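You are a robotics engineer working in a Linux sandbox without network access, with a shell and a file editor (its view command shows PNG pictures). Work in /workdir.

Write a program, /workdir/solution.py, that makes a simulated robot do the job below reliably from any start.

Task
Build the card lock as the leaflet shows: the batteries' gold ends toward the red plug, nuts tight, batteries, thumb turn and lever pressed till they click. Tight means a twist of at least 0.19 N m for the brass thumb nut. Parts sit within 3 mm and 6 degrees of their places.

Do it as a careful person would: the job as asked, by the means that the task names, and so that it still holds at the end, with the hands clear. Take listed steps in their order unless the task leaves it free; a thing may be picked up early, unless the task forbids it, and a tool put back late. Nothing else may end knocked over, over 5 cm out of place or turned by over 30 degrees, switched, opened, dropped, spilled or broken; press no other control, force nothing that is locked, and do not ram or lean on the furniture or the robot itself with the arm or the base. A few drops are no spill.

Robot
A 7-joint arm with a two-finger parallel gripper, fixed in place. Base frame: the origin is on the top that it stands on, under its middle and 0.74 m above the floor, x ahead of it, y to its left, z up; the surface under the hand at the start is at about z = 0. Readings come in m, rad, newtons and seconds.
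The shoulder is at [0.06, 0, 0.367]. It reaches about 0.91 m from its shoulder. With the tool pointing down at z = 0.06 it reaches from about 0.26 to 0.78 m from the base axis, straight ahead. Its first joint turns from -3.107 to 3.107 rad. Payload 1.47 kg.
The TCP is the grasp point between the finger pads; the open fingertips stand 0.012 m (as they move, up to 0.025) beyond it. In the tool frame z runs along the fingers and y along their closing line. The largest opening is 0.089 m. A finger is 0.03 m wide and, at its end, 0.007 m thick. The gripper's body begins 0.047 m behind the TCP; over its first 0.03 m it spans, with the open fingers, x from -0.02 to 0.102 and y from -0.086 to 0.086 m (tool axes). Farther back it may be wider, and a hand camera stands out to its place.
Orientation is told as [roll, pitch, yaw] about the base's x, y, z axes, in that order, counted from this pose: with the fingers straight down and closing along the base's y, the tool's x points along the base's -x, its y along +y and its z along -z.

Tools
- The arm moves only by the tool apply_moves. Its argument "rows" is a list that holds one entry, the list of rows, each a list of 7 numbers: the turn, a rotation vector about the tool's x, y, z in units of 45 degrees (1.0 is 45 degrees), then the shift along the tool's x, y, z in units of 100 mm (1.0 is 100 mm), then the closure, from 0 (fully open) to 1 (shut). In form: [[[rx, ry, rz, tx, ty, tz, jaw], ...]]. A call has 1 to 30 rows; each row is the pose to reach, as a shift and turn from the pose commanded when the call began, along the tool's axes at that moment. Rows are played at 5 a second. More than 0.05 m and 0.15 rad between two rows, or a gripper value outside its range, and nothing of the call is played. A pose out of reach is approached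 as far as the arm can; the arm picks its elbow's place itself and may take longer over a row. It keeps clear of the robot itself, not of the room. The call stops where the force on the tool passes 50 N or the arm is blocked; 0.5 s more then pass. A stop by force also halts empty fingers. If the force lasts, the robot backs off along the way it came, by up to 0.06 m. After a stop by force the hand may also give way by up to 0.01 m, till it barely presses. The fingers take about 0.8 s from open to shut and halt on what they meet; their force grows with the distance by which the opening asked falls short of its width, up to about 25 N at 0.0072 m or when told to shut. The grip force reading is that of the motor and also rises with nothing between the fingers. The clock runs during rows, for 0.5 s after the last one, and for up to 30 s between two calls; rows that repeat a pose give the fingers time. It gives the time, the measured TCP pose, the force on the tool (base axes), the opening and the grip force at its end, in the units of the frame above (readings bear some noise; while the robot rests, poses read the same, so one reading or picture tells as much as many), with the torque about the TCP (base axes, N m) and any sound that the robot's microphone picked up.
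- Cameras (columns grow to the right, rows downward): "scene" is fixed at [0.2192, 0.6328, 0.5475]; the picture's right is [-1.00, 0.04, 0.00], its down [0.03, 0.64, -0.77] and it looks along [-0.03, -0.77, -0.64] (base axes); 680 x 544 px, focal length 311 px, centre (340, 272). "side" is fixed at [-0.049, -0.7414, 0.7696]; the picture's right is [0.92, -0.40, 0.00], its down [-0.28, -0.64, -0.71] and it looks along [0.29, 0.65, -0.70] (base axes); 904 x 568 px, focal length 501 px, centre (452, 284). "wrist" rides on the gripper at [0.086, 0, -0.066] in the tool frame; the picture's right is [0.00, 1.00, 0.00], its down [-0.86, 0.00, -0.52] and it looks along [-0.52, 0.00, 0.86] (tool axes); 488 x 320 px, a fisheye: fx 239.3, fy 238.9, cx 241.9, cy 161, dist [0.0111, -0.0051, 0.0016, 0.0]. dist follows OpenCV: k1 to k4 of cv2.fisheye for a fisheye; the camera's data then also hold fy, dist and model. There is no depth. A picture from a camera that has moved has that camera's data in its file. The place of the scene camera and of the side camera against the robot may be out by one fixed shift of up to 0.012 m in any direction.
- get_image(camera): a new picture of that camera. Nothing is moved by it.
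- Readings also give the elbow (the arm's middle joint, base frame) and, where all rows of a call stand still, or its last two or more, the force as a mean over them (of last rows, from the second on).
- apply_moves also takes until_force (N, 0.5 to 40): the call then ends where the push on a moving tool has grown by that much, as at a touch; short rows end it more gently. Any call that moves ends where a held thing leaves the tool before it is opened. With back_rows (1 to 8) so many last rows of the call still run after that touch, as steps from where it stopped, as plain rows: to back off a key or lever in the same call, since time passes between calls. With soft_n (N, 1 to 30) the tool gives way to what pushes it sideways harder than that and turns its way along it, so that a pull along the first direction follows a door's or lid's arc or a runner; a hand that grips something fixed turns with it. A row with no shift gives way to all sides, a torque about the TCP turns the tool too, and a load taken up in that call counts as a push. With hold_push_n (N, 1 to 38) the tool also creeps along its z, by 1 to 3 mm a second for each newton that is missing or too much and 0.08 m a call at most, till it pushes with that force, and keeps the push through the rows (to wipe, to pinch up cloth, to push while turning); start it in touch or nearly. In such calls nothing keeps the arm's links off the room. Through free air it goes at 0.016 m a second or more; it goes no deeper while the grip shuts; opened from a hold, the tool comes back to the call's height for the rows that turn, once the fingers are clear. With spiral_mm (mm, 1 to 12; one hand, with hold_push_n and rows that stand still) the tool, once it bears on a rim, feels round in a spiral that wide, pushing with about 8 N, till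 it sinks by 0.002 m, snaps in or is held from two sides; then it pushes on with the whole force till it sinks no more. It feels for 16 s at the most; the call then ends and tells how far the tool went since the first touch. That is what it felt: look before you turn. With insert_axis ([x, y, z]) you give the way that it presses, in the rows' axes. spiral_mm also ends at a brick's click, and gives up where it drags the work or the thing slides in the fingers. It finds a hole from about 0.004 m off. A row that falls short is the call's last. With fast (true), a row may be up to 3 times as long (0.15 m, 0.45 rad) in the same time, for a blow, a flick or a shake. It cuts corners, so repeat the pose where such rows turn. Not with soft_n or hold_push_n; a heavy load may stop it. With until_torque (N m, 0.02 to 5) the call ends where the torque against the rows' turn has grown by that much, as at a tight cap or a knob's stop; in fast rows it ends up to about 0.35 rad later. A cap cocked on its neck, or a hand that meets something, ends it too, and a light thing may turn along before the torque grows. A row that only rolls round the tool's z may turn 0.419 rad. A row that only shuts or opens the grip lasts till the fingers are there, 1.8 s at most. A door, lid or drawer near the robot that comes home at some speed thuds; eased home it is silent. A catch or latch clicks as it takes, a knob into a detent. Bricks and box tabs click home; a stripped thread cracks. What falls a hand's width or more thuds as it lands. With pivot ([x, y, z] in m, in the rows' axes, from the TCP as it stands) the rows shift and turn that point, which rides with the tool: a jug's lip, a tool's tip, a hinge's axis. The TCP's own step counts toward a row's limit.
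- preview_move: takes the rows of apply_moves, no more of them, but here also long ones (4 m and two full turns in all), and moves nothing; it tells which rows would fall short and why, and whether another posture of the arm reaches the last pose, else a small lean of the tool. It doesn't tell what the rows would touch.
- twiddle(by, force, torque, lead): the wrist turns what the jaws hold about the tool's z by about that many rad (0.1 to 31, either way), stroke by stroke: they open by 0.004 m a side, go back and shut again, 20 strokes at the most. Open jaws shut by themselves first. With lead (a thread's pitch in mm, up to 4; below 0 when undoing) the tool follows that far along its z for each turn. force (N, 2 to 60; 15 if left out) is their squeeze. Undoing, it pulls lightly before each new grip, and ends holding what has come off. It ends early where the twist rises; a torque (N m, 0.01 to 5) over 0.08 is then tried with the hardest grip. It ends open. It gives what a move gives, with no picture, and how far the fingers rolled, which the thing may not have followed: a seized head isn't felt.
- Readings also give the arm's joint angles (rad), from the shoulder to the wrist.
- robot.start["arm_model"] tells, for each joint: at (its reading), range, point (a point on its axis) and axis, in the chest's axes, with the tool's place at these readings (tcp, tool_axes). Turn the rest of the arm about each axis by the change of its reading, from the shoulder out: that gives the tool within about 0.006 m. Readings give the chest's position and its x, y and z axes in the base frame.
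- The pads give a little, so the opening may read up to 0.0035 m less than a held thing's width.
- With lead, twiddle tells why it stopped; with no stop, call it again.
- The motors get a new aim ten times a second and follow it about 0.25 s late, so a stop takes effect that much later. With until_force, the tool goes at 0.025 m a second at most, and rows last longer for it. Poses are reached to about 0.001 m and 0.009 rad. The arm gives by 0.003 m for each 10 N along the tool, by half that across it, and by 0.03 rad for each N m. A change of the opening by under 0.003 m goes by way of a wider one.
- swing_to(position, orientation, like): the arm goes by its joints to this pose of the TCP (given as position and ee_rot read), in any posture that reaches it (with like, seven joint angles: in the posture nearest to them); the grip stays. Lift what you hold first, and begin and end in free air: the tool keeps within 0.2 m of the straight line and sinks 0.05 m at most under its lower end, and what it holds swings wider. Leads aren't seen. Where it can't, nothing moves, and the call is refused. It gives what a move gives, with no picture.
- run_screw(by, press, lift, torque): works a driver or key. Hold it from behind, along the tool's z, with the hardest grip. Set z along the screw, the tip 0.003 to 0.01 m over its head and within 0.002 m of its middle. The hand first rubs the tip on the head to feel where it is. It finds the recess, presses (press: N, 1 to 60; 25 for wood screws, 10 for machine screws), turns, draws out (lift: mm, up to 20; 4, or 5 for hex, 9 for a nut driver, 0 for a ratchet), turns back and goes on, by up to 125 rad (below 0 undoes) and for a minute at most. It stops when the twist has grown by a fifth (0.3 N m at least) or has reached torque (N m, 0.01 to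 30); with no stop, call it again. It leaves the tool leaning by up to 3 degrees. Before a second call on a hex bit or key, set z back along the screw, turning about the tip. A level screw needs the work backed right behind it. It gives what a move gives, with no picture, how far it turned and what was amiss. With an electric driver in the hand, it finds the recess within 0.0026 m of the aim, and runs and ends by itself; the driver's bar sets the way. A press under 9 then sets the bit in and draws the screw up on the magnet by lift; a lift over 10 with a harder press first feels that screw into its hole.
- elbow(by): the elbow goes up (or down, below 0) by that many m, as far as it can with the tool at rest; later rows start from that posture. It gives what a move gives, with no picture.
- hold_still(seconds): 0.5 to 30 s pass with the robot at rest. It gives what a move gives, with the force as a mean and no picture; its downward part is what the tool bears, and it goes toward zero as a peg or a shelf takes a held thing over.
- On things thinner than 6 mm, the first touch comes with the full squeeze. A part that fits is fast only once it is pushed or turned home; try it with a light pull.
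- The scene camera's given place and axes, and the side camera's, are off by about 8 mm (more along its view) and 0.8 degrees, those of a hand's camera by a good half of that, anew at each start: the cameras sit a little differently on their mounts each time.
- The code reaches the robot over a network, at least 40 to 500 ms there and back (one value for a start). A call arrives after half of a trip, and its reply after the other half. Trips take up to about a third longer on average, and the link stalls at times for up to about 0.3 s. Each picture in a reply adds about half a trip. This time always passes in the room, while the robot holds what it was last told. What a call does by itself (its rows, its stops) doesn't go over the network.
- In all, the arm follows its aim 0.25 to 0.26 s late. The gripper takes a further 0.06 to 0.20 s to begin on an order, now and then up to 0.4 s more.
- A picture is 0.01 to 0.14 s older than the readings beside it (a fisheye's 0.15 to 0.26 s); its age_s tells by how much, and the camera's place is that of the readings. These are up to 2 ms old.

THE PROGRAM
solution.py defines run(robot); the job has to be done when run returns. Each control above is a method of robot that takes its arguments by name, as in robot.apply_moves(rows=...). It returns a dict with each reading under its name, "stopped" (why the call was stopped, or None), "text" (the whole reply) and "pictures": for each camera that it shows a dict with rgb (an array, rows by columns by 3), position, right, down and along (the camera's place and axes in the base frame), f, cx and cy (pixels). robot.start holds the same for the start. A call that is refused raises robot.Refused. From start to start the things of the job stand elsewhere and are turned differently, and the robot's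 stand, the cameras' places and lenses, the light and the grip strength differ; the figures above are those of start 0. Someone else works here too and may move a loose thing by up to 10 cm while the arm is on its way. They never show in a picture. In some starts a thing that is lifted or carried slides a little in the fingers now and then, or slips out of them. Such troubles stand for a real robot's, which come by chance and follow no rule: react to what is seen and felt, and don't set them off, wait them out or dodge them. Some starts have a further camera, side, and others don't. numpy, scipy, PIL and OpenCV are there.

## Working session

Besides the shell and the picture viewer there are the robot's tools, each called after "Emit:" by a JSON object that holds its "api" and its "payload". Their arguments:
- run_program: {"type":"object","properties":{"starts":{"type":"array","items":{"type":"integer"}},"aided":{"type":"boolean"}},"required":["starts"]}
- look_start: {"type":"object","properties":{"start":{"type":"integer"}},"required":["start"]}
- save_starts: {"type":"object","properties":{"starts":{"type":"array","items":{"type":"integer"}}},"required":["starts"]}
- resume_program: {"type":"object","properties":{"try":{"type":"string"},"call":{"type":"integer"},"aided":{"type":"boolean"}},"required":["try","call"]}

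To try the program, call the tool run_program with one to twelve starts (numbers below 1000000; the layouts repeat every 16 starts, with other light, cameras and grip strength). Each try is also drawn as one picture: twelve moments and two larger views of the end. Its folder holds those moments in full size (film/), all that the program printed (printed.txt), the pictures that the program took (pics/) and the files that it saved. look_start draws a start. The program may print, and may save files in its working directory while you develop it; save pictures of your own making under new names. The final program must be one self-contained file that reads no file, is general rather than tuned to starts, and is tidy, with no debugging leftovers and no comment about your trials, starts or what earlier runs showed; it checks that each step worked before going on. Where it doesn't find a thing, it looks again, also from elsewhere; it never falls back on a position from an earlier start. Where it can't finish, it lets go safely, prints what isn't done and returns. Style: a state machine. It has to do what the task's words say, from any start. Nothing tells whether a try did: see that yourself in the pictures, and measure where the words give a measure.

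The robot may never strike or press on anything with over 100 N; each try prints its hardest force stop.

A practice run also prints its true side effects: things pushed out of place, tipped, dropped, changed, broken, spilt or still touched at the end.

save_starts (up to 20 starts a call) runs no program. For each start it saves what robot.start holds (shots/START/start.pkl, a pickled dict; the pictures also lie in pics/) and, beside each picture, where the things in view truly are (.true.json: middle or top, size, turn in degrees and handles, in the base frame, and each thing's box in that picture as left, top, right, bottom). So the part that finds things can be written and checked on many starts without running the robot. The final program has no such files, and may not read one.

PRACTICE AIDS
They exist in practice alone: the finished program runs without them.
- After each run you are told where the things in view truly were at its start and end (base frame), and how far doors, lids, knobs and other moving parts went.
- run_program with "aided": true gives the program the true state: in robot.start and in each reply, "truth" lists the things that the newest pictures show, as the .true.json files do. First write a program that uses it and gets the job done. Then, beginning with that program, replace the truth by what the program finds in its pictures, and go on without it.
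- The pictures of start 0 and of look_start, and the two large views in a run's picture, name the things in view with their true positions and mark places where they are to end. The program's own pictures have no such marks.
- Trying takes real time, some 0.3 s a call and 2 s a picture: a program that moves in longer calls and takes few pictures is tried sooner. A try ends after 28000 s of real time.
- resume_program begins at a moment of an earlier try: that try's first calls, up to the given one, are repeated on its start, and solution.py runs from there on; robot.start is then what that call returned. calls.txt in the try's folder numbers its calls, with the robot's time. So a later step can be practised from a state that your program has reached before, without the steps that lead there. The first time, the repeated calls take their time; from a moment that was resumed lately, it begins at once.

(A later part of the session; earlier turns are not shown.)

```bash
cd /workdir && ls -la . dev runs | head -150
```

```text
.:
total 76
drwxr-xr-x  8 agent agent  4096 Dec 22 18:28 .
drwxr-xr-x 22 root  root   4096 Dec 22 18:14 ..
drwxr-xr-x  2 agent agent  4096 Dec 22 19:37 dev
drwxr-xr-x  2 agent agent  4096 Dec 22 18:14 pics
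drwxr-xr-x 27 agent agent  4096 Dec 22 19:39 runs
drwxr-xr-x 18 agent agent  4096 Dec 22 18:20 shots
-rw-r--r--  1 agent agent 36387 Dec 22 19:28 solution.py
drwxr-xr-x  3 agent agent  4096 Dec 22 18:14 start0
drwxr-xr-x  2 agent agent  4096 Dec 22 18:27 v

dev:
total 224
drwxr-xr-x 2 agent agent  4096 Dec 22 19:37 .
drwxr-xr-x 8 agent agent  4096 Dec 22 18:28 ..
-rw-r--r-- 1 agent agent   858 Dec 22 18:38 base16.pkl
-rw-r--r-- 1 agent agent   890 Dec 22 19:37 ds.py
-rw-r--r-- 1 agent agent  1075 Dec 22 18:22 e1.py
-rw-r--r-- 1 agent agent  1193 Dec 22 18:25 e2.py
-rw-r--r-- 1 agent agent   996 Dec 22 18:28 e3.py
-rw-r--r-- 1 agent agent  1630 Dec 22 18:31 e4.py
-rw-r--r-- 1 agent agent  1608 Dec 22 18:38 e5.py
-rw-r--r-- 1 agent agent  1256 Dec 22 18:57 e6.py
-rw-r--r-- 1 agent agent  1563 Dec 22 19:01 e7.py
-rw-r--r-- 1 agent agent  4689 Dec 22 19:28 e8.py
-rw-r--r-- 1 agent agent  6883 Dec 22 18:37 fit0.py
-rw-r--r-- 1 agent agent   848 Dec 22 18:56 k0.py
-rw-r--r-- 1 agent agent   766 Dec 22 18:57 k1.py
-rw-r--r-- 1 agent agent  1010 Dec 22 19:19 k2.py
-rw-r--r-- 1 agent agent   782 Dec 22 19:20 k3.py
-rw-r--r-- 1 agent agent  1518 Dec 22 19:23 k4.py
-rw-r--r-- 1 agent agent  1038 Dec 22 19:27 k5.py
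-rw-r--r-- 1 agent agent 44715 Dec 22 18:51 layouts.pkl
-rw-r--r-- 1 agent agent   250 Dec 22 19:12 ld.py
-rw-r--r-- 1 agent agent  3504 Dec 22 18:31 lib0.py
-rw-r--r-- 1 agent agent   883 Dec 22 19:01 logw.py
-rw-r--r-- 1 agent agent  1643 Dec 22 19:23 p0_head.py
-rw-r--r-- 1 agent agent  6317 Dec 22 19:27 p1_parts.py
-rw-r--r-- 1 agent agent  4824 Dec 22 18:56 p1_shapes.py
-rw-r--r-- 1 agent agent  3867 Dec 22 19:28 p2_view.py
-rw-r--r-- 1 agent agent  9069 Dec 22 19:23 p3_kin.py
-rw-r--r-- 1 agent agent  3358 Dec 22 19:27 p3_plan.py
-rw-r--r-- 1 agent agent  1737 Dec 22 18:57 p4_arm.py
-rw-r--r-- 1 agent agent   637 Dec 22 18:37 t1.py
-rw-r--r-- 1 agent agent  1591 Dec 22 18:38 t2.py
-rw-r--r-- 1 agent agent   789 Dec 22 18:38 t3.py
-rw-r--r-- 1 agent agent  1186 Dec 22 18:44 t4.py
-rw-r--r-- 1 agent agent  1147 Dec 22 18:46 t5.py
-rw-r--r-- 1 agent agent  2608 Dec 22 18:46 t6.py
-rw-r--r-- 1 agent agent  1261 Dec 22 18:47 t7.py
-rw-r--r-- 1 agent agent  1891 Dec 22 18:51 t8.py
-rw-r--r-- 1 agent agent   801 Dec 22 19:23 tw.py
-rw-r--r-- 1 agent agent  1169 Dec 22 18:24 vw.py

runs:
total 108
drwxr-xr-x 27 agent agent 4096 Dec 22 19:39 .
drwxr-xr-x  8 agent agent 4096 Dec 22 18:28 ..
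drwxr-xr-x  3 agent agent 4096 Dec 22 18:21 002_start12
drwxr-xr-x  4 agent agent 4096 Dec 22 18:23 003_start0
drwxr-xr-x  4 agent agent 4096 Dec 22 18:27 004_start16
drwxr-xr-x  4 agent agent 4096 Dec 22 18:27 004_start32
drwxr-xr-x  4 agent agent 4096 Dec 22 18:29 005_start0
drwxr-xr-x  4 agent agent 4096 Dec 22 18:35 006_start16
drwxr-xr-x  4 agent agent 4096 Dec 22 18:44 007_start16
drwxr-xr-x  4 agent agent 4096 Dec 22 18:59 008_start8
drwxr-xr-x  4 agent agent 4096 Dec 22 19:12 009_start8
drwxr-xr-x  4 agent agent 4096 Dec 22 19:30 010_start48
drwxr-xr-x  4 agent agent 4096 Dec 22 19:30 010_start50
drwxr-xr-x  4 agent agent 4096 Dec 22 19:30 010_start57
drwxr-xr-x  4 agent agent 4096 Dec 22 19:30 010_start62
drwxr-xr-x  4 agent agent 4096 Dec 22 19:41 011_start49
drwxr-xr-x  4 agent agent 4096 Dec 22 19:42 011_start51
drwxr-xr-x  4 agent agent 4096 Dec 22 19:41 011_start52
drwxr-xr-x  4 agent agent 4096 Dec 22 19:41 011_start53
drwxr-xr-x  4 agent agent 4096 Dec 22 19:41 011_start54
drwxr-xr-x  4 agent agent 4096 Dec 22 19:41 011_start55
drwxr-xr-x  4 agent agent 4096 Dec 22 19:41 011_start56
drwxr-xr-x  4 agent agent 4096 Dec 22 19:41 011_start58
drwxr-xr-x  4 agent agent 4096 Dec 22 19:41 011_start59
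drwxr-xr-x  4 agent agent 4096 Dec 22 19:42 011_start60
drwxr-xr-x  4 agent agent 4096 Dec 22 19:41 011_start61
drwxr-xr-x  4 agent agent 4096 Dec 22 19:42 011_start63
```

```bash
cd /workdir/dev && cat p0_head.py p1_shapes.py p1_parts.py
```

```text
"""Builds the card lock: a state machine that finds, fetches, fits and checks each part in the leaflet's order."""
import itertools
import re
from collections import namedtuple

import cv2
import numpy as np
from scipy import ndimage
from scipy.sparse.csgraph import dijkstra
from scipy.spatial.transform import Rotation

MM = 1e-3
PI = np.pi
UP = np.array([0.0, 0.0, 1.0])


# ---------------------------------------------------------------- poses (4 x 4 matrices)

def pose(shift=(0, 0, 0), turn=(0, 0, 0)):
    """The pose with this origin and this rotation vector."""
    T = np.eye(4)
    T[:3, :3] = cv2.Rodrigues(np.array(turn, float))[0]
    T[:3, 3] = shift
    return T


def flat(x, y, z=0.0, yaw=0.0):
    return pose((x, y, z), (0, 0, yaw))


def inverse(T):
    out = np.eye(4)
    out[:3, :3] = T[:3, :3].T
    out[:3, 3] = -T[:3, :3].T @ T[:3, 3]
    return out


def carry(T, points):
    return np.asarray(points) @ T[:3, :3].T + T[:3, 3]


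def shifted(T, by):
    out = T.copy()
    out[:3, 3] += by
    return out


def turn_of(T):
    return Rotation.from_matrix(T[:3, :3]).as_rotvec()


def yaw_of(T):
    return np.arctan2(T[1, 0], T[0, 0])


def wrap(angle, period=2 * PI):
    return (angle + period / 2) % period - period / 2


def norm(vectors):
    return np.linalg.norm(vectors, axis=-1)


FINGERS_DOWN = np.diag([-1.0, 1.0, -1.0, 1.0])


def tool_pose(reading):
    T = np.eye(4)
    T[:3, :3] = Rotation.from_euler("xyz", reading["ee_rot"]).as_matrix()
    T[:3, 3] = reading["position"]
    return T @ FINGERS_DOWN


def angles_of(T):
    return Rotation.from_matrix((T @ FINGERS_DOWN)[:3, :3]).as_euler("xyz")


# ---------------------------------------------------------------- shapes

class Solid:
    """A box, or a cylinder about its own z. `edges` names those that show in a picture: top, sides, bottom."""

    def __init__(self, T, half, is_round=False, paint=None, edges=""):
        self.T, self.back, self.half = T, inverse(T), np.array(half, float)
        self.is_round, self.paint, self.edges = is_round, paint, edges

    def placed(self, T):
        return Solid(T @ self.T, self.half, self.is_round, self.paint, self.edges)

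    def distance(self, points):
        """Signed distances from its surface."""
        p = abs(carry(self.back, points))
        if self.is_round:
            d = np.stack([norm(p[..., :2]), p[..., 2]], -1) - self.half[1:]
        else:
            d = p - self.half
        return norm(np.maximum(d, 0)) + np.minimum(d.max(-1), 0)

    def entry(self, eye, points, shrink=0.0):
        """How far along the way from the eye to each point (1 at the point) it is entered; inf where it is missed."""
        half = self.half - shrink
        start = carry(self.back, eye)
        way = carry(self.back, points) - start + 1e-12
        a, b = (-half - start) / way, (half - start) / way
        near, far = np.minimum(a, b).max(-1), np.maximum(a, b).min(-1)
        if self.is_round:
            square = (way[..., :2] ** 2).sum(-1)
            middle = -(way[..., :2] @ start[:2]) / square
            reach = middle ** 2 - (start[:2] @ start[:2] - half[0] ** 2) / square
            root = np.sqrt(np.maximum(reach, 0))
            near, far = np.maximum(near, middle - root), np.minimum(far, middle + root)
        return np.where((near < far) & (far > 0) & (half.min() > 0), near, np.inf)

    def outline(self, eye, spacing):
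        """Points on the edges named, as seen from the eye, and the edges' directions there."""
        hx, hy, hz = self.half
        ex, ey, _ = carry(self.back, eye)

        def spread(half):
            count = int(np.clip(2 * half / spacing - 1, 1, 40))
            return ((np.arange(count) + 1) / (count + 1) * 2 - 1) * half

        rows = []
        for z in [hz] * ("t" in self.edges) + [-hz] * ("b" in self.edges):
            if self.is_round:
                angles = np.linspace(0, 2 * PI, max(8, int(2 * PI * hx / spacing)), endpoint=False)
                rows += [(hx * c, hx * s, z, -s, c, 0) for c, s in zip(np.cos(angles), np.sin(angles))]
            else:
                rows += [(x, y, z, 1, 0, 0) for y in (-hy, hy) for x in spread(hx)]
                rows += [(x, y, z, 0, 1, 0) for x in (-hx, hx) for y in spread(hy)]
        if "s" in self.edges:
            if self.is_round:
                angles = np.arctan2(ey, ex) + np.array([-1, 1]) * np.arccos(min(1, hx / np.hypot(ex, ey)))
                corners = zip(hx * np.cos(angles), hx * np.sin(angles))
            else:
                corners = [(i * hx, j * hy) for i in (-1, 1) for j in (-1, 1) if (i * ex > hx) != (j * ey > hy)]
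            rows += [(x, y, z, 0, 0, 1) for x, y in corners for z in spread(hz)]
        rows = np.array(rows).reshape(-1, 6)
        return carry(self.T, rows[:, :3]), rows[:, 3:] @ self.T[:3, :3].T


def box(x, y, length, width, bottom, top, paint=None, edges=""):
    """An upright box; this and the next two take millimetres."""
    half = np.array([length, width, top - bottom]) * MM / 2
    return Solid(flat(x * MM, y * MM, (bottom + top) * MM / 2), half, False, paint, edges)


def drum(x, y, diameter, bottom, top, paint=None, edges=""):
    half = np.array([diameter, diameter, top - bottom]) * MM / 2
    return Solid(flat(x * MM, y * MM, (bottom + top) * MM / 2), half, True, paint, edges)


def rod(begin, end, diameter, paint=None, edges=""):
    begin, end = np.array(begin) * MM, np.array(end) * MM
    length = norm(end - begin)
    turn = np.cross(UP, end - begin)
    T = pose((begin + end) / 2, turn / norm(turn) * np.arccos((end - begin)[2] / length))
    return Solid(T, (diameter * MM / 2, diameter * MM / 2, length / 2), True, paint, edges)


def placed(solids, T):
    return [solid.placed(T) for solid in solids]


def clearance(balls, solids):
    """The least gap between the solids and each set of balls (rows of x, y, z, radius)."""
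    gap = np.full(balls.shape[:-2], 1.0)
    low, high = balls.reshape(-1, 4).min(0), balls.reshape(-1, 4).max(0)
    for solid in solids:
        outside = np.maximum(low[:3] - solid.T[:3, 3], solid.T[:3, 3] - high[:3]).clip(0)
        if norm(outside) < norm(solid.half) + high[3] + 0.05:
            gap = np.minimum(gap, (solid.distance(balls[..., :3]) - balls[..., 3]).min(-1))
    return gap


def hidden(points, eye, solids):
    covered = np.zeros(points.shape[:-1], bool)
    for solid in solids:
        covered |= solid.entry(eye, points, 0.3 * MM) < 1
    return covered


# ---------------------------------------------------------------- the things of the job
# Each kind is drawn in its own frame, in mm, with z = 0 at its underside. Once fitted, a part's axes are the lock's:
# x runs from the battery end to the hub end, y to the side that the lever points to.

# Where the fingers take a part. At yaw 0 they close along its y; tips is their height and gap their room on each side.
# A grip that isn't exact only serves to bring the part to a better place; skew is how far askew it may be taken for that.
Grip = namedtuple("Grip", "x y yaw width tips gap cost skew exact", defaults=(6, 0.0, 0.0, True))


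class Kind:
    """A sort of thing: what it looks like, the room it takes, how often its shape repeats in a turn, its grips."""

    def __init__(self, name, looks, hull, repeats=1, grips=(), count=1):
        self.name, self.looks, self.hull, self.repeats, self.grips, self.count = name, looks, hull, repeats, grips, count


class Thing:
    def __init__(self, kind, T):
        self.kind, self.T = kind, T

    def hull(self):
        return placed(self.kind.hull, self.T)


def pair(size):
    return (-size, size)


def all_round(width, tips):
    return [Grip(0, 0, yaw, width, tips) for yaw in np.arange(12) * PI / 12]


STANDOFFS = ((-3, -17), (-3, 17), (19, 17))
BASE = Kind(
    "lock base",
    [box(0, 0, 360, 100, 0, 45, "wood"), box(0, 0, 312.4, 60.4, 45, 47, "plate", "t"),
     drum(100, 0, 22, 47, 58, "brass", "t"), box(100, 0, 8.4, 8.4, 58, 58, "dark", "t"), box(50, 0, 7, 4, 47, 86)]
    + [drum(x, 0, 9.6, 47, 70.5) for x in pair(143)] + [drum(x, 0, 5.8, 70.5, 89) for x in pair(143)],
    [box(0, 0, 360, 100, 0, 45), box(0, 0, 410, 30, 0, 6), box(0, 0, 312, 60, 45, 47), drum(100, 0, 22, 47, 58),
     box(50, 0, 7, 4, 47, 86), box(50, 0, 33, 27, 47, 52)]
    + [drum(x, 0, 9.6, 47, 70.5) for x in pair(143)] + [drum(x, 0, 5.8, 70.5, 89) for x in pair(143)]
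    + [drum(x, y, 3, 47, 59) for x, y in STANDOFFS] + [drum(x, 0, 4, 47, 56) for x in (-116, -60)])
LEAFLET_SLOPE = np.arctan2(265, 193)
LEAFLET = Kind(
    "leaflet", [Solid(pose(turn=(LEAFLET_SLOPE, 0, 0)) @ flat(0, 0.164, -0.001), (0.21, 0.164, 0.001), False, "paper")],
    [Solid(pose(turn=(LEAFLET_SLOPE, 0, 0)) @ flat(0, 0.164, -0.004), (0.214, 0.166, 0.008)),
     box(0, 105, 428, 170, 0, 25), box(0, 150, 428, 90, 0, 140)])
TRAY = Kind("tray", [box(0, 0, 110, 70, 0, 4, "pine", "t")], [box(0, 0, 110, 70, 0, 4)], 2)
BLOCK = Kind(
    "spindle's block",
    [box(0, 0, 35.6, 35.6, 0, 18, "pine", "ts")] + [drum(x, x, 5.4, 18, 19, "steel") for x in pair(12)],
    [box(0, 0, 36, 36, 0, 19)], 4)
MOTOR = Kind(
    "motor unit",
    [box(0, 0, 26, 41.6, 0, 17.7, "white", "ts"), drum(0, 0, 9.2, 17.7, 17.7, "dark", "t")]
    + [drum(0, y, 10.4, 17.7, 18.5, "steel", "t") for y in pair(13.5)],
    [box(0, 0, 26, 42, 0, 18.5)], 2, [Grip(0, 0, 0, 41.6, 5, skew=0.25), Grip(0, 0, PI / 2, 26, 7.5, 6, 0.2, 0.4)])
SPINDLE = Kind(
    "spindle", [box(0, 0, 8, 8, 0, 44, "steel", "s"), box(0, 0, 5, 5, 44, 46, "steel")], [box(0, 0, 8, 8, 0, 46)], 4,
    [Grip(0, 0, yaw, 8, 24, 10) for yaw in (0, PI / 2)])
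CAM = Kind(
    "cam", [drum(0, 0, 31.8, 0, 11, "brass", "ts"), box(0, 0, 8.9, 8.9, 11, 11, "dark", "t")],
    [drum(0, 0, 32, 0, 11)], 4, all_round(31.8, 2.5))
BOARD = Kind(
    "reader board",
    [box(0, 0, 34, 46, 0, 1.6, "green", "t"), box(0, 0, 16, 18, 1.6, 14, "steel", "t"),
     box(10, -17, 10, 8, 1.6, 7, "white", "t")] + [drum(x - 8, y, 4.5, 1.6, 1.6, None, "t") for x, y in STANDOFFS],
    [box(0, 0, 34, 46, 0, 2), box(0, 0, 16, 18, 0, 14), box(10, -17, 10, 8, 0, 7)], 1,
    [Grip(0, 0, PI / 2, 16, 8.5), Grip(0, 0, 0, 18, 8.5, 6, 0.1)])
HOLDER = Kind(
    "battery holder",
    [box(0, 0, 112, 52, 0, 3, "black", "t"), box(49.5, 0, 6, 8.5, 3, 14.8, "red", "t")]
    + [box(x, 0, 2, 52, 3, 16.6, "black", "t") for x in pair(55)]
    + [box(x, y, 5.5, 3, 3, 12, "black") for x in (-45, -9, 9, 45) for y in (-24, -6, 6, 24)],
    [box(0, 0, 112, 52, 0, 3), box(0, 0, 23.5, 52, 0, 13)] + [box(x, 0, 14, 52, 0, 16.6) for x in pair(49)], 1,
    [Grip(0, 0, 0, 52, 1.5), Grip(0, 0, PI / 2, 23.5, 4.5, 5, 0.3, exact=False)])
BATTERY = Kind(
    "battery", [rod((-25, 0, 7), (11, 0, 7), 14, "blue", "sb"), rod((11, 0, 7), (25, 0, 7), 14, "brass", "st")],
    [rod((-25, 0, 7), (25, 0, 7), 14)], 1,
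    [Grip(0, 0, 0, 14, 4.5, skew=0.7), Grip(0, 0, 0, 14, 4.5, 3, 0.5, 0.4)]
    + [Grip(x, 0, 0, 14, 3, 3, 0.6, 0.3, False) for x in pair(20)], 4)
COVER = Kind(
    "cover",
    [box(0, 0, 312, 60, 0, 27, "grey", "t"), box(-60, 0, 89.5, 43.6, 27, 27, "black", "t"),
     drum(50, 0, 8.6, 27, 27, "dark", "t"), drum(100, 0, 12.5, 27, 27, "dark", "t")]
    + [drum(x, 0, 6.9, 27, 27, "dark", "t") for x in pair(143)],
    [box(0, 0, 312, 60, 0, 27)], 1, [Grip(x, 0, 0, 60, 9, 5, abs(x) / 40) for x in (0, -15, 15)])
NUT = Kind(
    "nut", [drum(0, 0, 24.5, 0, 14, "brass", "ts"), drum(0, 0, 5.9, 14, 14, "dark", "t")],
    [drum(0, 0, 24.5, 0, 14)], 24, all_round(24.5, 3), 2)
THUMB_TURN = Kind(
    "thumb turn", [drum(0, 0, 21.7, 0, 15.5, "steel", "ts"), box(0, 0, 8, 31, 15.5, 28, "steel", "t")],
    [drum(0, 0, 22, 0, 15.5), box(0, 0, 9, 32, 15.5, 28.5)], 2, [Grip(0, 0, PI / 2, 9, 16.5, 8)])
LEVER = Kind(
    "lever",
    [drum(0, 0, 24, 0, 38, "steel", "s"), drum(0, 0, 20.3, 38, 40, "steel", "t"),
     rod((0, 12, 31.4), (0, 100, 31.4), 16, "steel", "s"), drum(0, 105, 16, 0, 31.4, "steel")],
    [drum(0, 0, 24, 0, 40), rod((0, 0, 31.4), (0, 113, 31.4), 16), drum(0, 105, 16, 0, 32)], 1,
    [Grip(0, y, PI / 2, 16, 21, 8, abs(y - 40) / 40) for y in (40, 32, 55)])

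# The leaflet's steps: a part, its seat on the lock, and how far above that it first meets the lock.
Step = namedtuple("Step", "kind seat rise")
STEPS = ([Step(MOTOR, flat(0.05, 0, 0.047), 0.039), Step(SPINDLE, flat(0.1, 0, 0.047), 0.011),
          Step(CAM, flat(0.1, 0, 0.058), 0.035), Step(BOARD, flat(0.008, 0, 0.052), 0.008),
          Step(HOLDER, flat(-0.074, 0, 0.047), 0.009)]
         + [Step(BATTERY, flat(-0.074 + x, y, 0.05), 0.012) for x in pair(0.027) for y in pair(0.015)]
         + [Step(COVER, flat(0, 0, 0.047), 0.046)]
         + [Step(NUT, flat(x, 0, 0.074), 0.015) for x in pair(0.143)]
         + [Step(THUMB_TURN, flat(0.05, 0, 0.074), 0.012), Step(LEVER, flat(0.1, 0, 0.074), 0.019)])
```

```bash
cd /workdir/dev && cat p3_kin.py p2_view.py p3_plan.py p4_arm.py
```

```text
# ---------------------------------------------------------------- the robot's body

SHOULDER = np.array([0.06, 0.0, 0.367])
UPPER_ARM = np.array([0.0525, 0.0, 0.293])
FOREARM = np.array([-0.0775, 0.0, 0.3425])
WRIST_TO_TCP = np.array([-0.076, 0.0, 0.247])
JOINT_LOW = np.array([-2.9, -1.5, -2.9, 0.6, -2.98, -1.2, -2.95])
JOINT_HIGH = np.array([2.9, 1.9, 2.9, 3.1, 2.98, 2.0, 2.95])
WIDEST = 0.0887
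STAND = [box(0, 35, 276, 332, 68, 101), drum(0, 0, 226, 0, 70), drum(60, 0, 130, 100, 114),
         drum(60, 0, 104, 100, 270), drum(60, 0, 140, 270, 430), drum(-90, 170, 90, 100, 1500)]


def about(axis, angles):
    """Rotation matrices about the y (1) or the z axis (2)."""
    c, s = np.cos(angles), np.sin(angles)
    R = np.zeros(np.shape(angles) + (3, 3))
    i, j = (axis + 1) % 3, (axis + 2) % 3
    R[..., axis, axis], R[..., i, i], R[..., j, j], R[..., j, i], R[..., i, j] = 1, c, c, s, -s
    return R


def links(q):
    """For rows of joint angles: the elbow, the wrist, the forearm's axes and the tool's pose."""
    upper = about(2, q[:, 0]) @ about(1, q[:, 1]) @ about(2, q[:, 2])
    fore = upper @ about(1, q[:, 3])
    hand = fore @ about(2, q[:, 4]) @ about(1, q[:, 5])
    elbow = SHOULDER + upper @ UPPER_ARM
    wrist = elbow + fore @ FOREARM
    T = np.tile(np.eye(4), (len(q), 1, 1))
    T[:, :3, :3], T[:, :3, 3] = hand @ about(2, q[:, 6] + PI), wrist + hand @ WRIST_TO_TCP
    return elbow, wrist, fore, T


def postures(T):
    """The joint angles that give this tool pose, one row for each of many places of the elbow."""
    def axes(a, b):
        return np.stack([a, b, np.cross(a, b)], -1)

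    def unit(vectors):
        return vectors / (norm(vectors)[:, None] + 1e-12)

    q7 = np.tile(np.linspace(JOINT_LOW[6], JOINT_HIGH[6], 170), 2)
    side = np.repeat([1.0, -1.0], len(q7) // 2)
    hand = T[:3, :3] @ about(2, -q7 - PI)
    reach = T[:3, 3] - hand @ WRIST_TO_TCP - SHOULDER
    bend = (norm(reach) ** 2 - UPPER_ARM @ UPPER_ARM - FOREARM @ FOREARM) / (2 * norm(UPPER_ARM) * norm(FOREARM))
    q4 = np.arccos(bend.clip(-1, 1)) + np.arctan2(*UPPER_ARM[::2]) - np.arctan2(*FOREARM[::2])
    own_line, own_forearm = unit(UPPER_ARM + about(1, q4) @ FOREARM), about(1, q4)[:, :, 2]
    along = (own_line * own_forearm).sum(1)
    own_aside = own_forearm - along[:, None] * own_line
    line, hinge = unit(reach), hand[:, :, 1]
    slant = (line * hinge).sum(1)
    square = hinge - slant[:, None] * line
    swivel = -along * slant / (norm(own_aside) * norm(square) + 1e-12)
    aside = (swivel[:, None] * unit(square)
             + (side * np.sqrt(1 - swivel.clip(-1, 1) ** 2))[:, None] * np.cross(line, unit(square)))
    upper = axes(line, aside) @ axes(own_line, unit(own_aside)).transpose(0, 2, 1)
    wrist = (upper @ about(1, q4)).transpose(0, 2, 1) @ hand
    q = np.stack([np.arctan2(upper[:, 1, 2], upper[:, 0, 2]), np.arccos(upper[:, 2, 2].clip(-1, 1)),
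                  np.arctan2(upper[:, 2, 1], -upper[:, 2, 0]), q4, np.arctan2(-wrist[:, 0, 1], wrist[:, 1, 1]),
                  np.arctan2(-wrist[:, 2, 0], wrist[:, 2, 2]), q7], 1)[(abs(bend) < 1) & (abs(swivel) < 1)]
    mirrored = q.copy()
    mirrored[:, [0, 2]], mirrored[:, 1] = wrap(q[:, [0, 2]] + PI), -q[:, 1]
    q = np.vstack([q, mirrored])
    return q[((q >= JOINT_LOW) & (q <= JOINT_HIGH)).all(1)]


def strain(q):
    """How far postures are from the plain one, with the elbow up and the joints clear of their ends."""
    room = np.minimum(q - JOINT_LOW, JOINT_HIGH - q)
    return 0.6 * abs(q[:, 2]) + 0.4 * abs(q[:, 4]) + (1 - room / [.3, .3, .3, .1, .3, .3, .4]).clip(0).sum(1) * 0.5


def fingertip(width):
    """How far the fingertips stand beyond the TCP at this opening."""
    return np.sqrt(0.055 ** 2 - (width / 2 - 0.0089) ** 2) - 0.030


def finger_balls(width):
    """The fingers as balls, in the tool's frame."""
    pad, tip = width / 2 / MM, fingertip(width) / MM
    rows = [(x, pad + 3.5, tip - back, 3.5) for x in (-13, -6.5, 0, 6.5, 13) for back in (3.5, 12)]
    rows += [(x, pad + 6, tip - back, 6) for x in (-10, 0, 10) for back in (22, 32)]
    rows += [(x, pad + out, tip - back, size) for x in (-7, 7) for out, back, size in ((10, 46, 10), (26, 61, 16))]
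    rows += [(0, (pad + 26 + 35) / 2, (tip - 61 - 91) / 2, 21)]
    return np.vstack([rows, np.array(rows) * [1, -1, 1, 1]]) * MM


BODY_BALLS = np.array([(0, 20, -70, 20), (0, -20, -70, 20), (0, 18, -107, 36), (0, -18, -107, 36), (0, 0, -140, 45),
                       (0, 0, -180, 45), (0, 0, -225, 50), (-48, 0, -120, 25), (-48, 0, -145, 25), (93, 0, -79, 25),
                       (65, 0, -108, 15), (0, 46, -145, 38), (0, -46, -145, 38)]) * MM


def hand_balls(width):
    return np.vstack([finger_balls(width), BODY_BALLS])


def balls_at(T, balls):
    """The balls carried by one pose or by a stack of them."""
    centres = balls[:, :3] @ np.swapaxes(T[..., :3, :3], -1, -2) + T[..., None, :3, 3]
    return np.concatenate([centres, np.broadcast_to(balls[:, 3:], centres.shape[:-1] + (1,))], -1)


def arm_balls(q):
    """The forearm and the wrist as balls, for rows of joint angles."""
    elbow, wrist, fore, _ = links(q)
    centres = np.stack([elbow, wrist - 0.24 * fore[:, :, 2], wrist - 0.16 * fore[:, :, 2],
                        wrist - 0.08 * fore[:, :, 2], wrist], 1)
    sizes = np.broadcast_to(np.array([0.07, 0.05, 0.05, 0.055, 0.06])[:, None], (len(q), 5, 1))
    return np.concatenate([centres, sizes], -1)


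def gaps(q, balls, solids):
    """For rows of joint angles: the least gap to the robot's own body, and that to the solids."""
    moving = np.concatenate([balls_at(links(q)[3], balls), arm_balls(q)], 1)
    housing = SHOULDER + 0.05 * about(2, q[:, 0])[:, :, 1]
    own = (norm(moving[..., :3] - housing[:, None]) - moving[..., 3]).min(1) - 0.06
    return np.minimum(own, clearance(moving, STAND)), clearance(moving, solids)


def best_posture(T, balls, solids, near=None, margin=0.004):
    """The easiest posture for this pose (or the nearest to a given one) that keeps clear, and its cost."""
    q = postures(T)
    if len(q):
        costs = strain(q) if near is None else norm(q - near) + 0.3 * strain(q)
        order = np.argsort(costs)
        for batch in (order[:6], order[6::3]):
            if len(batch):
                own, _ = gaps(q[batch], balls, [])
                good = (own > margin) & (clearance(arm_balls(q[batch]), solids) > 0.015)
                if good.any():
                    return q[batch[good.argmax()]], costs[batch[good.argmax()]]
    return None, np.inf


def sweep_is_clear(a, b, balls, solids, margin):
    """Whether the straight way in joint space keeps clear; close to its ends it may be as tight as they are."""
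    count = int(norm((b - a) * [1, 1, 0.7, 0.8, 0.4, 0.5, 0.3]) / 0.03) + 3
    share = np.linspace(0, 1, count)
    q = a + share[:, None] * (b - a)
    own, other = gaps(q, balls, solids)
    eased = 0.002 * np.arange(count)
    for gap, wanted in ((own, 0.01), (other, margin)):
        if (gap < np.minimum(wanted, np.minimum(gap[0] + eased, gap[-1] + eased[::-1]) - 0.004)).any():
            return False
    return bool((links(q)[3][:, 2, 2] < -0.35).all())


def route(start, goal, balls, solids, margin=0.022):
    """Postures that lead from start to goal on clear straight ways, or None."""
    if sweep_is_clear(start, goal, balls, solids, margin):
        return [goal]
    ends = links(np.array([start, goal]))[3]
    nodes = [start, goal]

    def add(T, near):
        q, _ = best_posture(T, balls, solids, near, 0.012)
        if q is not None and gaps(q[None], balls, solids)[1][0] > margin:
            nodes.append(q)

    for q, T in zip((start, goal), ends):
        out = (T[:3, 3] - SHOULDER) * [1, 1, 0]
        for rise in (0.0, 0.04, 0.09, 0.16, 0.26):
            for radius in {norm(out), np.clip(norm(out), 0.25, 0.55), 0.33}:
                add(shifted(T, rise * UP + out * (radius / norm(out) - 1)), q)
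    for share in (0.25, 0.5, 0.75):
        T = links((start + share * (goal - start))[None])[3][0]
        for height in (0.16, 0.25, 0.35):
            add(shifted(T, (height - T[2, 3]) * UP), start + share * (goal - start))
    for azimuth, height, roll in itertools.product((-1.0, 0.0, 1.0), (0.2, 0.33), (-2, 0, 2)):
        add(flat(0.06, 0, height, azimuth) @ flat(0.33, 0, 0, PI + roll) @ FINGERS_DOWN, None)
    nodes = np.array(nodes)
    lengths = norm((nodes[:, None] - nodes) * [1, 1.5, 0.7, 1.5, 0.4, 0.5, 0.2]) + 0.25
    checked = set()
    for _ in range(400):
        total, before = dijkstra(lengths, indices=1, return_predecessors=True)
        if not np.isfinite(total[0]):
            break
        path = [0]
        while path[-1] != 1:
            path.append(before[path[-1]])
        for i, j in zip(path, path[1:]):
            if (i, j) not in checked and not sweep_is_clear(nodes[i], nodes[j], balls, solids, margin):
                lengths[i, j] = lengths[j, i] = np.inf
                break
            checked.add((i, j))
        else:
            return list(nodes[path[1:]])
    return None


# ---------------------------------------------------------------- the hand camera

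class Camera:
    """The fisheye on the hand. Its place on the tool is refined on the lock base."""

    def __init__(self, reading):
        picture = reading["pictures"]["wrist"]
        place = np.eye(4)
        axes = np.array([picture["right"], picture["down"], picture["along"]]).T
        place[:3, :3], place[:3, 3] = Rotation.from_matrix(axes).as_matrix(), picture["position"]
        self.mount = inverse(tool_pose(reading)) @ place
        self.focal = np.array([picture["f"], picture["fy"]])
        self.centre = np.array([picture["cx"], picture["cy"]]) - 0.5
        self.dist = np.append(np.array(picture["dist"])[::-1], 1)
        self.size = np.array(picture["rgb"].shape[1::-1])
        pixels = np.stack(np.meshgrid(*map(np.arange, self.size)), -1)
        offsets = (pixels - self.centre) / self.focal
        angle = norm(offsets)
        for _ in range(4):
            angle = norm(offsets) / np.polyval(self.dist, angle ** 2)
        self.rays = np.dstack([offsets * (np.sin(angle) / (norm(offsets) + 1e-9))[..., None], np.cos(angle)])
        self.field = (angle < 1.0) & (pixels > 2).all(-1) & (pixels < self.size - [3, 24]).all(-1)

    def project(self, points):
        """Pixels of points that are given in the camera's frame."""
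        aside = norm(points[..., :2]) + 1e-12
        angle = np.arctan2(aside, points[..., 2])
        scale = angle * np.polyval(self.dist, np.minimum(angle, 1.4) ** 2) / aside
        return points[..., :2] * scale[..., None] * self.focal + self.centre

    def free_field(self, width):
        """The pixels that show the room and not the fingers."""
        pad, tip = width / 2 / MM, fingertip(width) / MM
        mask = self.field.astype(np.uint8)
        for side in (-1, 1):
            for half, inner, outer, front, back in ((16.5, 0, 8, 0, 20), (16.5, 0, 13, 14, 45), (20, -8, 42, 42, 70)):
                corners = itertools.product(pair(half), side * (pad + np.array([inner - 0.5, outer])),
                                            (tip - front + 0.5, tip - back))
                pixels = self.project(carry(inverse(self.mount), np.array(list(corners)) * MM))
                cv2.fillConvexPoly(mask, cv2.convexHull(pixels.round().astype(np.int32)), 0)
        return cv2.erode(mask, np.ones((5, 5), np.uint8)) > 0


def sample(image, pixels):
    """The image's values at these pixels, interpolated."""
    shape = pixels.shape[:-1]
    count = int(np.prod(shape))
    grid = np.zeros((count // 4096 + 1, 4096 if count > 4096 else max(count, 1), 2), np.float32)
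    grid.reshape(-1, 2)[:count] = pixels.reshape(-1, 2)
    values = cv2.remap(image, grid, None, cv2.INTER_LINEAR, borderMode=cv2.BORDER_REPLICATE)
    return values.reshape((-1,) + image.shape[2:])[:count].reshape(shape + image.shape[2:])


class View:
    """One picture of the hand camera, with the pose of the tool."""

    def __init__(self, camera, rgb, tool, width):
        self.camera, self.rgb, self.tool = camera, rgb, tool
        self.free = camera.free_field(width)
        self.soft = cv2.GaussianBlur(np.sqrt(rgb.astype(np.float32)), (0, 0), 0.6)

    @property
    def place(self):
        return self.tool @ self.camera.mount

    @property
    def eye(self):
        return self.place[:3, 3]

    def project(self, points):
        return self.camera.project(carry(inverse(self.place), points))

    def shows(self, pixels):
        column, row = np.moveaxis(np.clip(pixels.round(), 0, self.camera.size - 1).astype(int), -1, 0)
        return self.free[row, column]

    def ground(self, height):
        """Where each pixel's ray meets the level plane at this height."""
        rays = self.camera.rays @ self.place[:3, :3].T
        return self.eye + rays * ((height - self.eye[2]) / np.minimum(rays[..., 2:], -0.02))


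# ---------------------------------------------------------------- choosing a grasp

BACK_OFF = 0.06
Grasp = namedtuple("Grasp", "hold width opening cost")  # hold is the tool's pose in the part's frame


def grasp_from(grip, flip, lean=0.0, shift=0.0, skew=0.0):
    """The grip, leaning about the closing line with the fingers' lowest corner a little past the part's middle."""
    corner = np.sign(lean) * 0.016
    lowest = np.sign(lean) * max(0.002, 0.016 - 0.02 * abs(lean)) + shift
    hold = (flat(grip.x * MM, grip.y * MM, grip.tips * MM, grip.yaw + flip + skew) @ pose((lowest, 0, 0), (0, lean, 0))
            @ flat(-corner, 0, fingertip(grip.width * MM)) @ FINGERS_DOWN)
    opening = grip.width / np.cos(skew) + (32 + 2 * abs(shift) / MM) * np.tan(abs(skew)) + 2 * grip.gap
    cost = grip.cost + 2 * abs(lean) + 2 * abs(skew) + 80 * abs(shift)
    return Grasp(hold, grip.width * MM, min(WIDEST, opening * MM), cost)


def exact_grasps(kind):
    """The upright grasps, with which a part can be fitted."""
    found = [grasp_from(grip, flip) for grip in kind.grips if grip.exact for flip in (0, PI)]
    return sorted(found, key=lambda grasp: grasp.cost)


def rough_grasps(kind, rng):
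    """Many grasps that are good enough to bring a part to a better place."""
    found = [grasp_from(grip, flip, lean) for grip in kind.grips for flip in (0, PI)
             for lean in np.linspace(-0.8, 0.8, 9)]
    for _ in range(2500):
        grip = kind.grips[rng.integers(len(kind.grips))]
        lean, shift, skew = rng.uniform(-1, 1, 3) * (0.9, 0.012 if grip.skew else 0.003, grip.skew)
        found.append(grasp_from(grip, PI * rng.integers(2), lean, shift, skew))
    return sorted(found, key=lambda grasp: grasp.cost)


def part_balls(kind, hold):
    """A held part as balls, in the tool's frame."""
    rows = []
    for solid in placed(kind.hull, inverse(hold)):
        size = max(solid.half.min(), 0.004)
        ticks = [np.linspace(-1, 1, int(np.ceil(half / size - 1.01)) + 1) * max(half - size, 0) for half in solid.half]
        rows += [(*centre, size * 1.15) for centre in carry(solid.T, list(itertools.product(*ticks)))]
    return np.array(rows)


def backed_off(T, distance=BACK_OFF):
    return T @ flat(0, 0, -distance)


def way_in(T, entry, width, solids):
    """The posture at `entry` from which a straight move reaches T, and its cost; None if that way isn't clear."""
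    balls = hand_balls(width)
    stack = np.array([shifted(T, (entry[:3, 3] - T[:3, 3]) * share) for share in (0, 0.15, 0.4, 0.7, 1)])
    own = clearance(balls_at(stack, balls), STAND).min()
    if own < 0.004:
        return None, np.inf
    fingers = clearance(balls_at(stack, balls[:-len(BODY_BALLS)]), solids).min()
    body = clearance(balls_at(stack, BODY_BALLS), solids).min()
    if fingers < 0.0005 or body < 0.006:
        return None, np.inf
    q, cost = best_posture(T, balls, solids)
    if q is None:
        return None, np.inf
    first, _ = best_posture(entry, balls, solids, q, 0.008)
    if first is None or abs(first - q)[[1, 3, 4, 5]].max() > 0.8:
        return None, np.inf
    return first, cost + 200 * max(0, 0.004 - fingers) + 30 * max(0, 0.02 - body) + 100 * max(0, 0.015 - own)


def seats_of(step, lock):
    return [lock @ step.seat @ flat(0, 0, 0, 2 * PI * k / step.kind.repeats) for k in range(step.kind.repeats)]


# ---------------------------------------------------------------- driving the arm

class Setback(Exception):
    """A move or a check didn't work out."""


class Arm:
    """The robot's controls in terms of poses. `aim` is the pose commanded, `at` the pose measured."""

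    def __init__(self, robot):
        self.robot, self.jaw = robot, 0.0
        self.note(robot.start)
        self.aim = self.at.copy()

    def note(self, reply):
        self.at, self.q = tool_pose(reply), np.array(reply["joint angles"])
        self.width, self.force = reply["grip_width"], np.array(reply["ft_force"])
        self.stopped, self.text = reply["stopped"], reply["text"]

    def rows_to(self, T, step):
        way = inverse(self.aim) @ T
        turn, shift = turn_of(way), way[:3, 3]
        count = int(np.clip(np.ceil(max(norm(shift) / step, norm(turn) / 0.1)), 1, 27))
        return [[*(turn * k / count / (PI / 4)).tolist(), *(shift * k / count / 0.1).tolist(), self.jaw]
                for k in range(1, count + 1)]

    def move(self, T, step=0.015, rest=1, **options):
        """Goes straight to the pose; tells whether it got there without a stop."""
        rows = self.rows_to(T, step)
        self.note(self.robot.apply_moves(rows=[rows + rows[-1:] * rest], **options))
        self.aim = self.at.copy() if self.stopped else T.copy()
        return not self.stopped

    def swing(self, q):
        T = links(q[None])[3][0]
        self.note(self.robot.swing_to(position=T[:3, 3].tolist(), orientation=angles_of(T).tolist(), like=q.tolist()))
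        self.aim = self.at.copy() if self.stopped else T

    def open_to(self, width):
        self.jaw = float(np.clip(1 - width / WIDEST, 0, 1))
        self.move(self.aim, rest=2)
```

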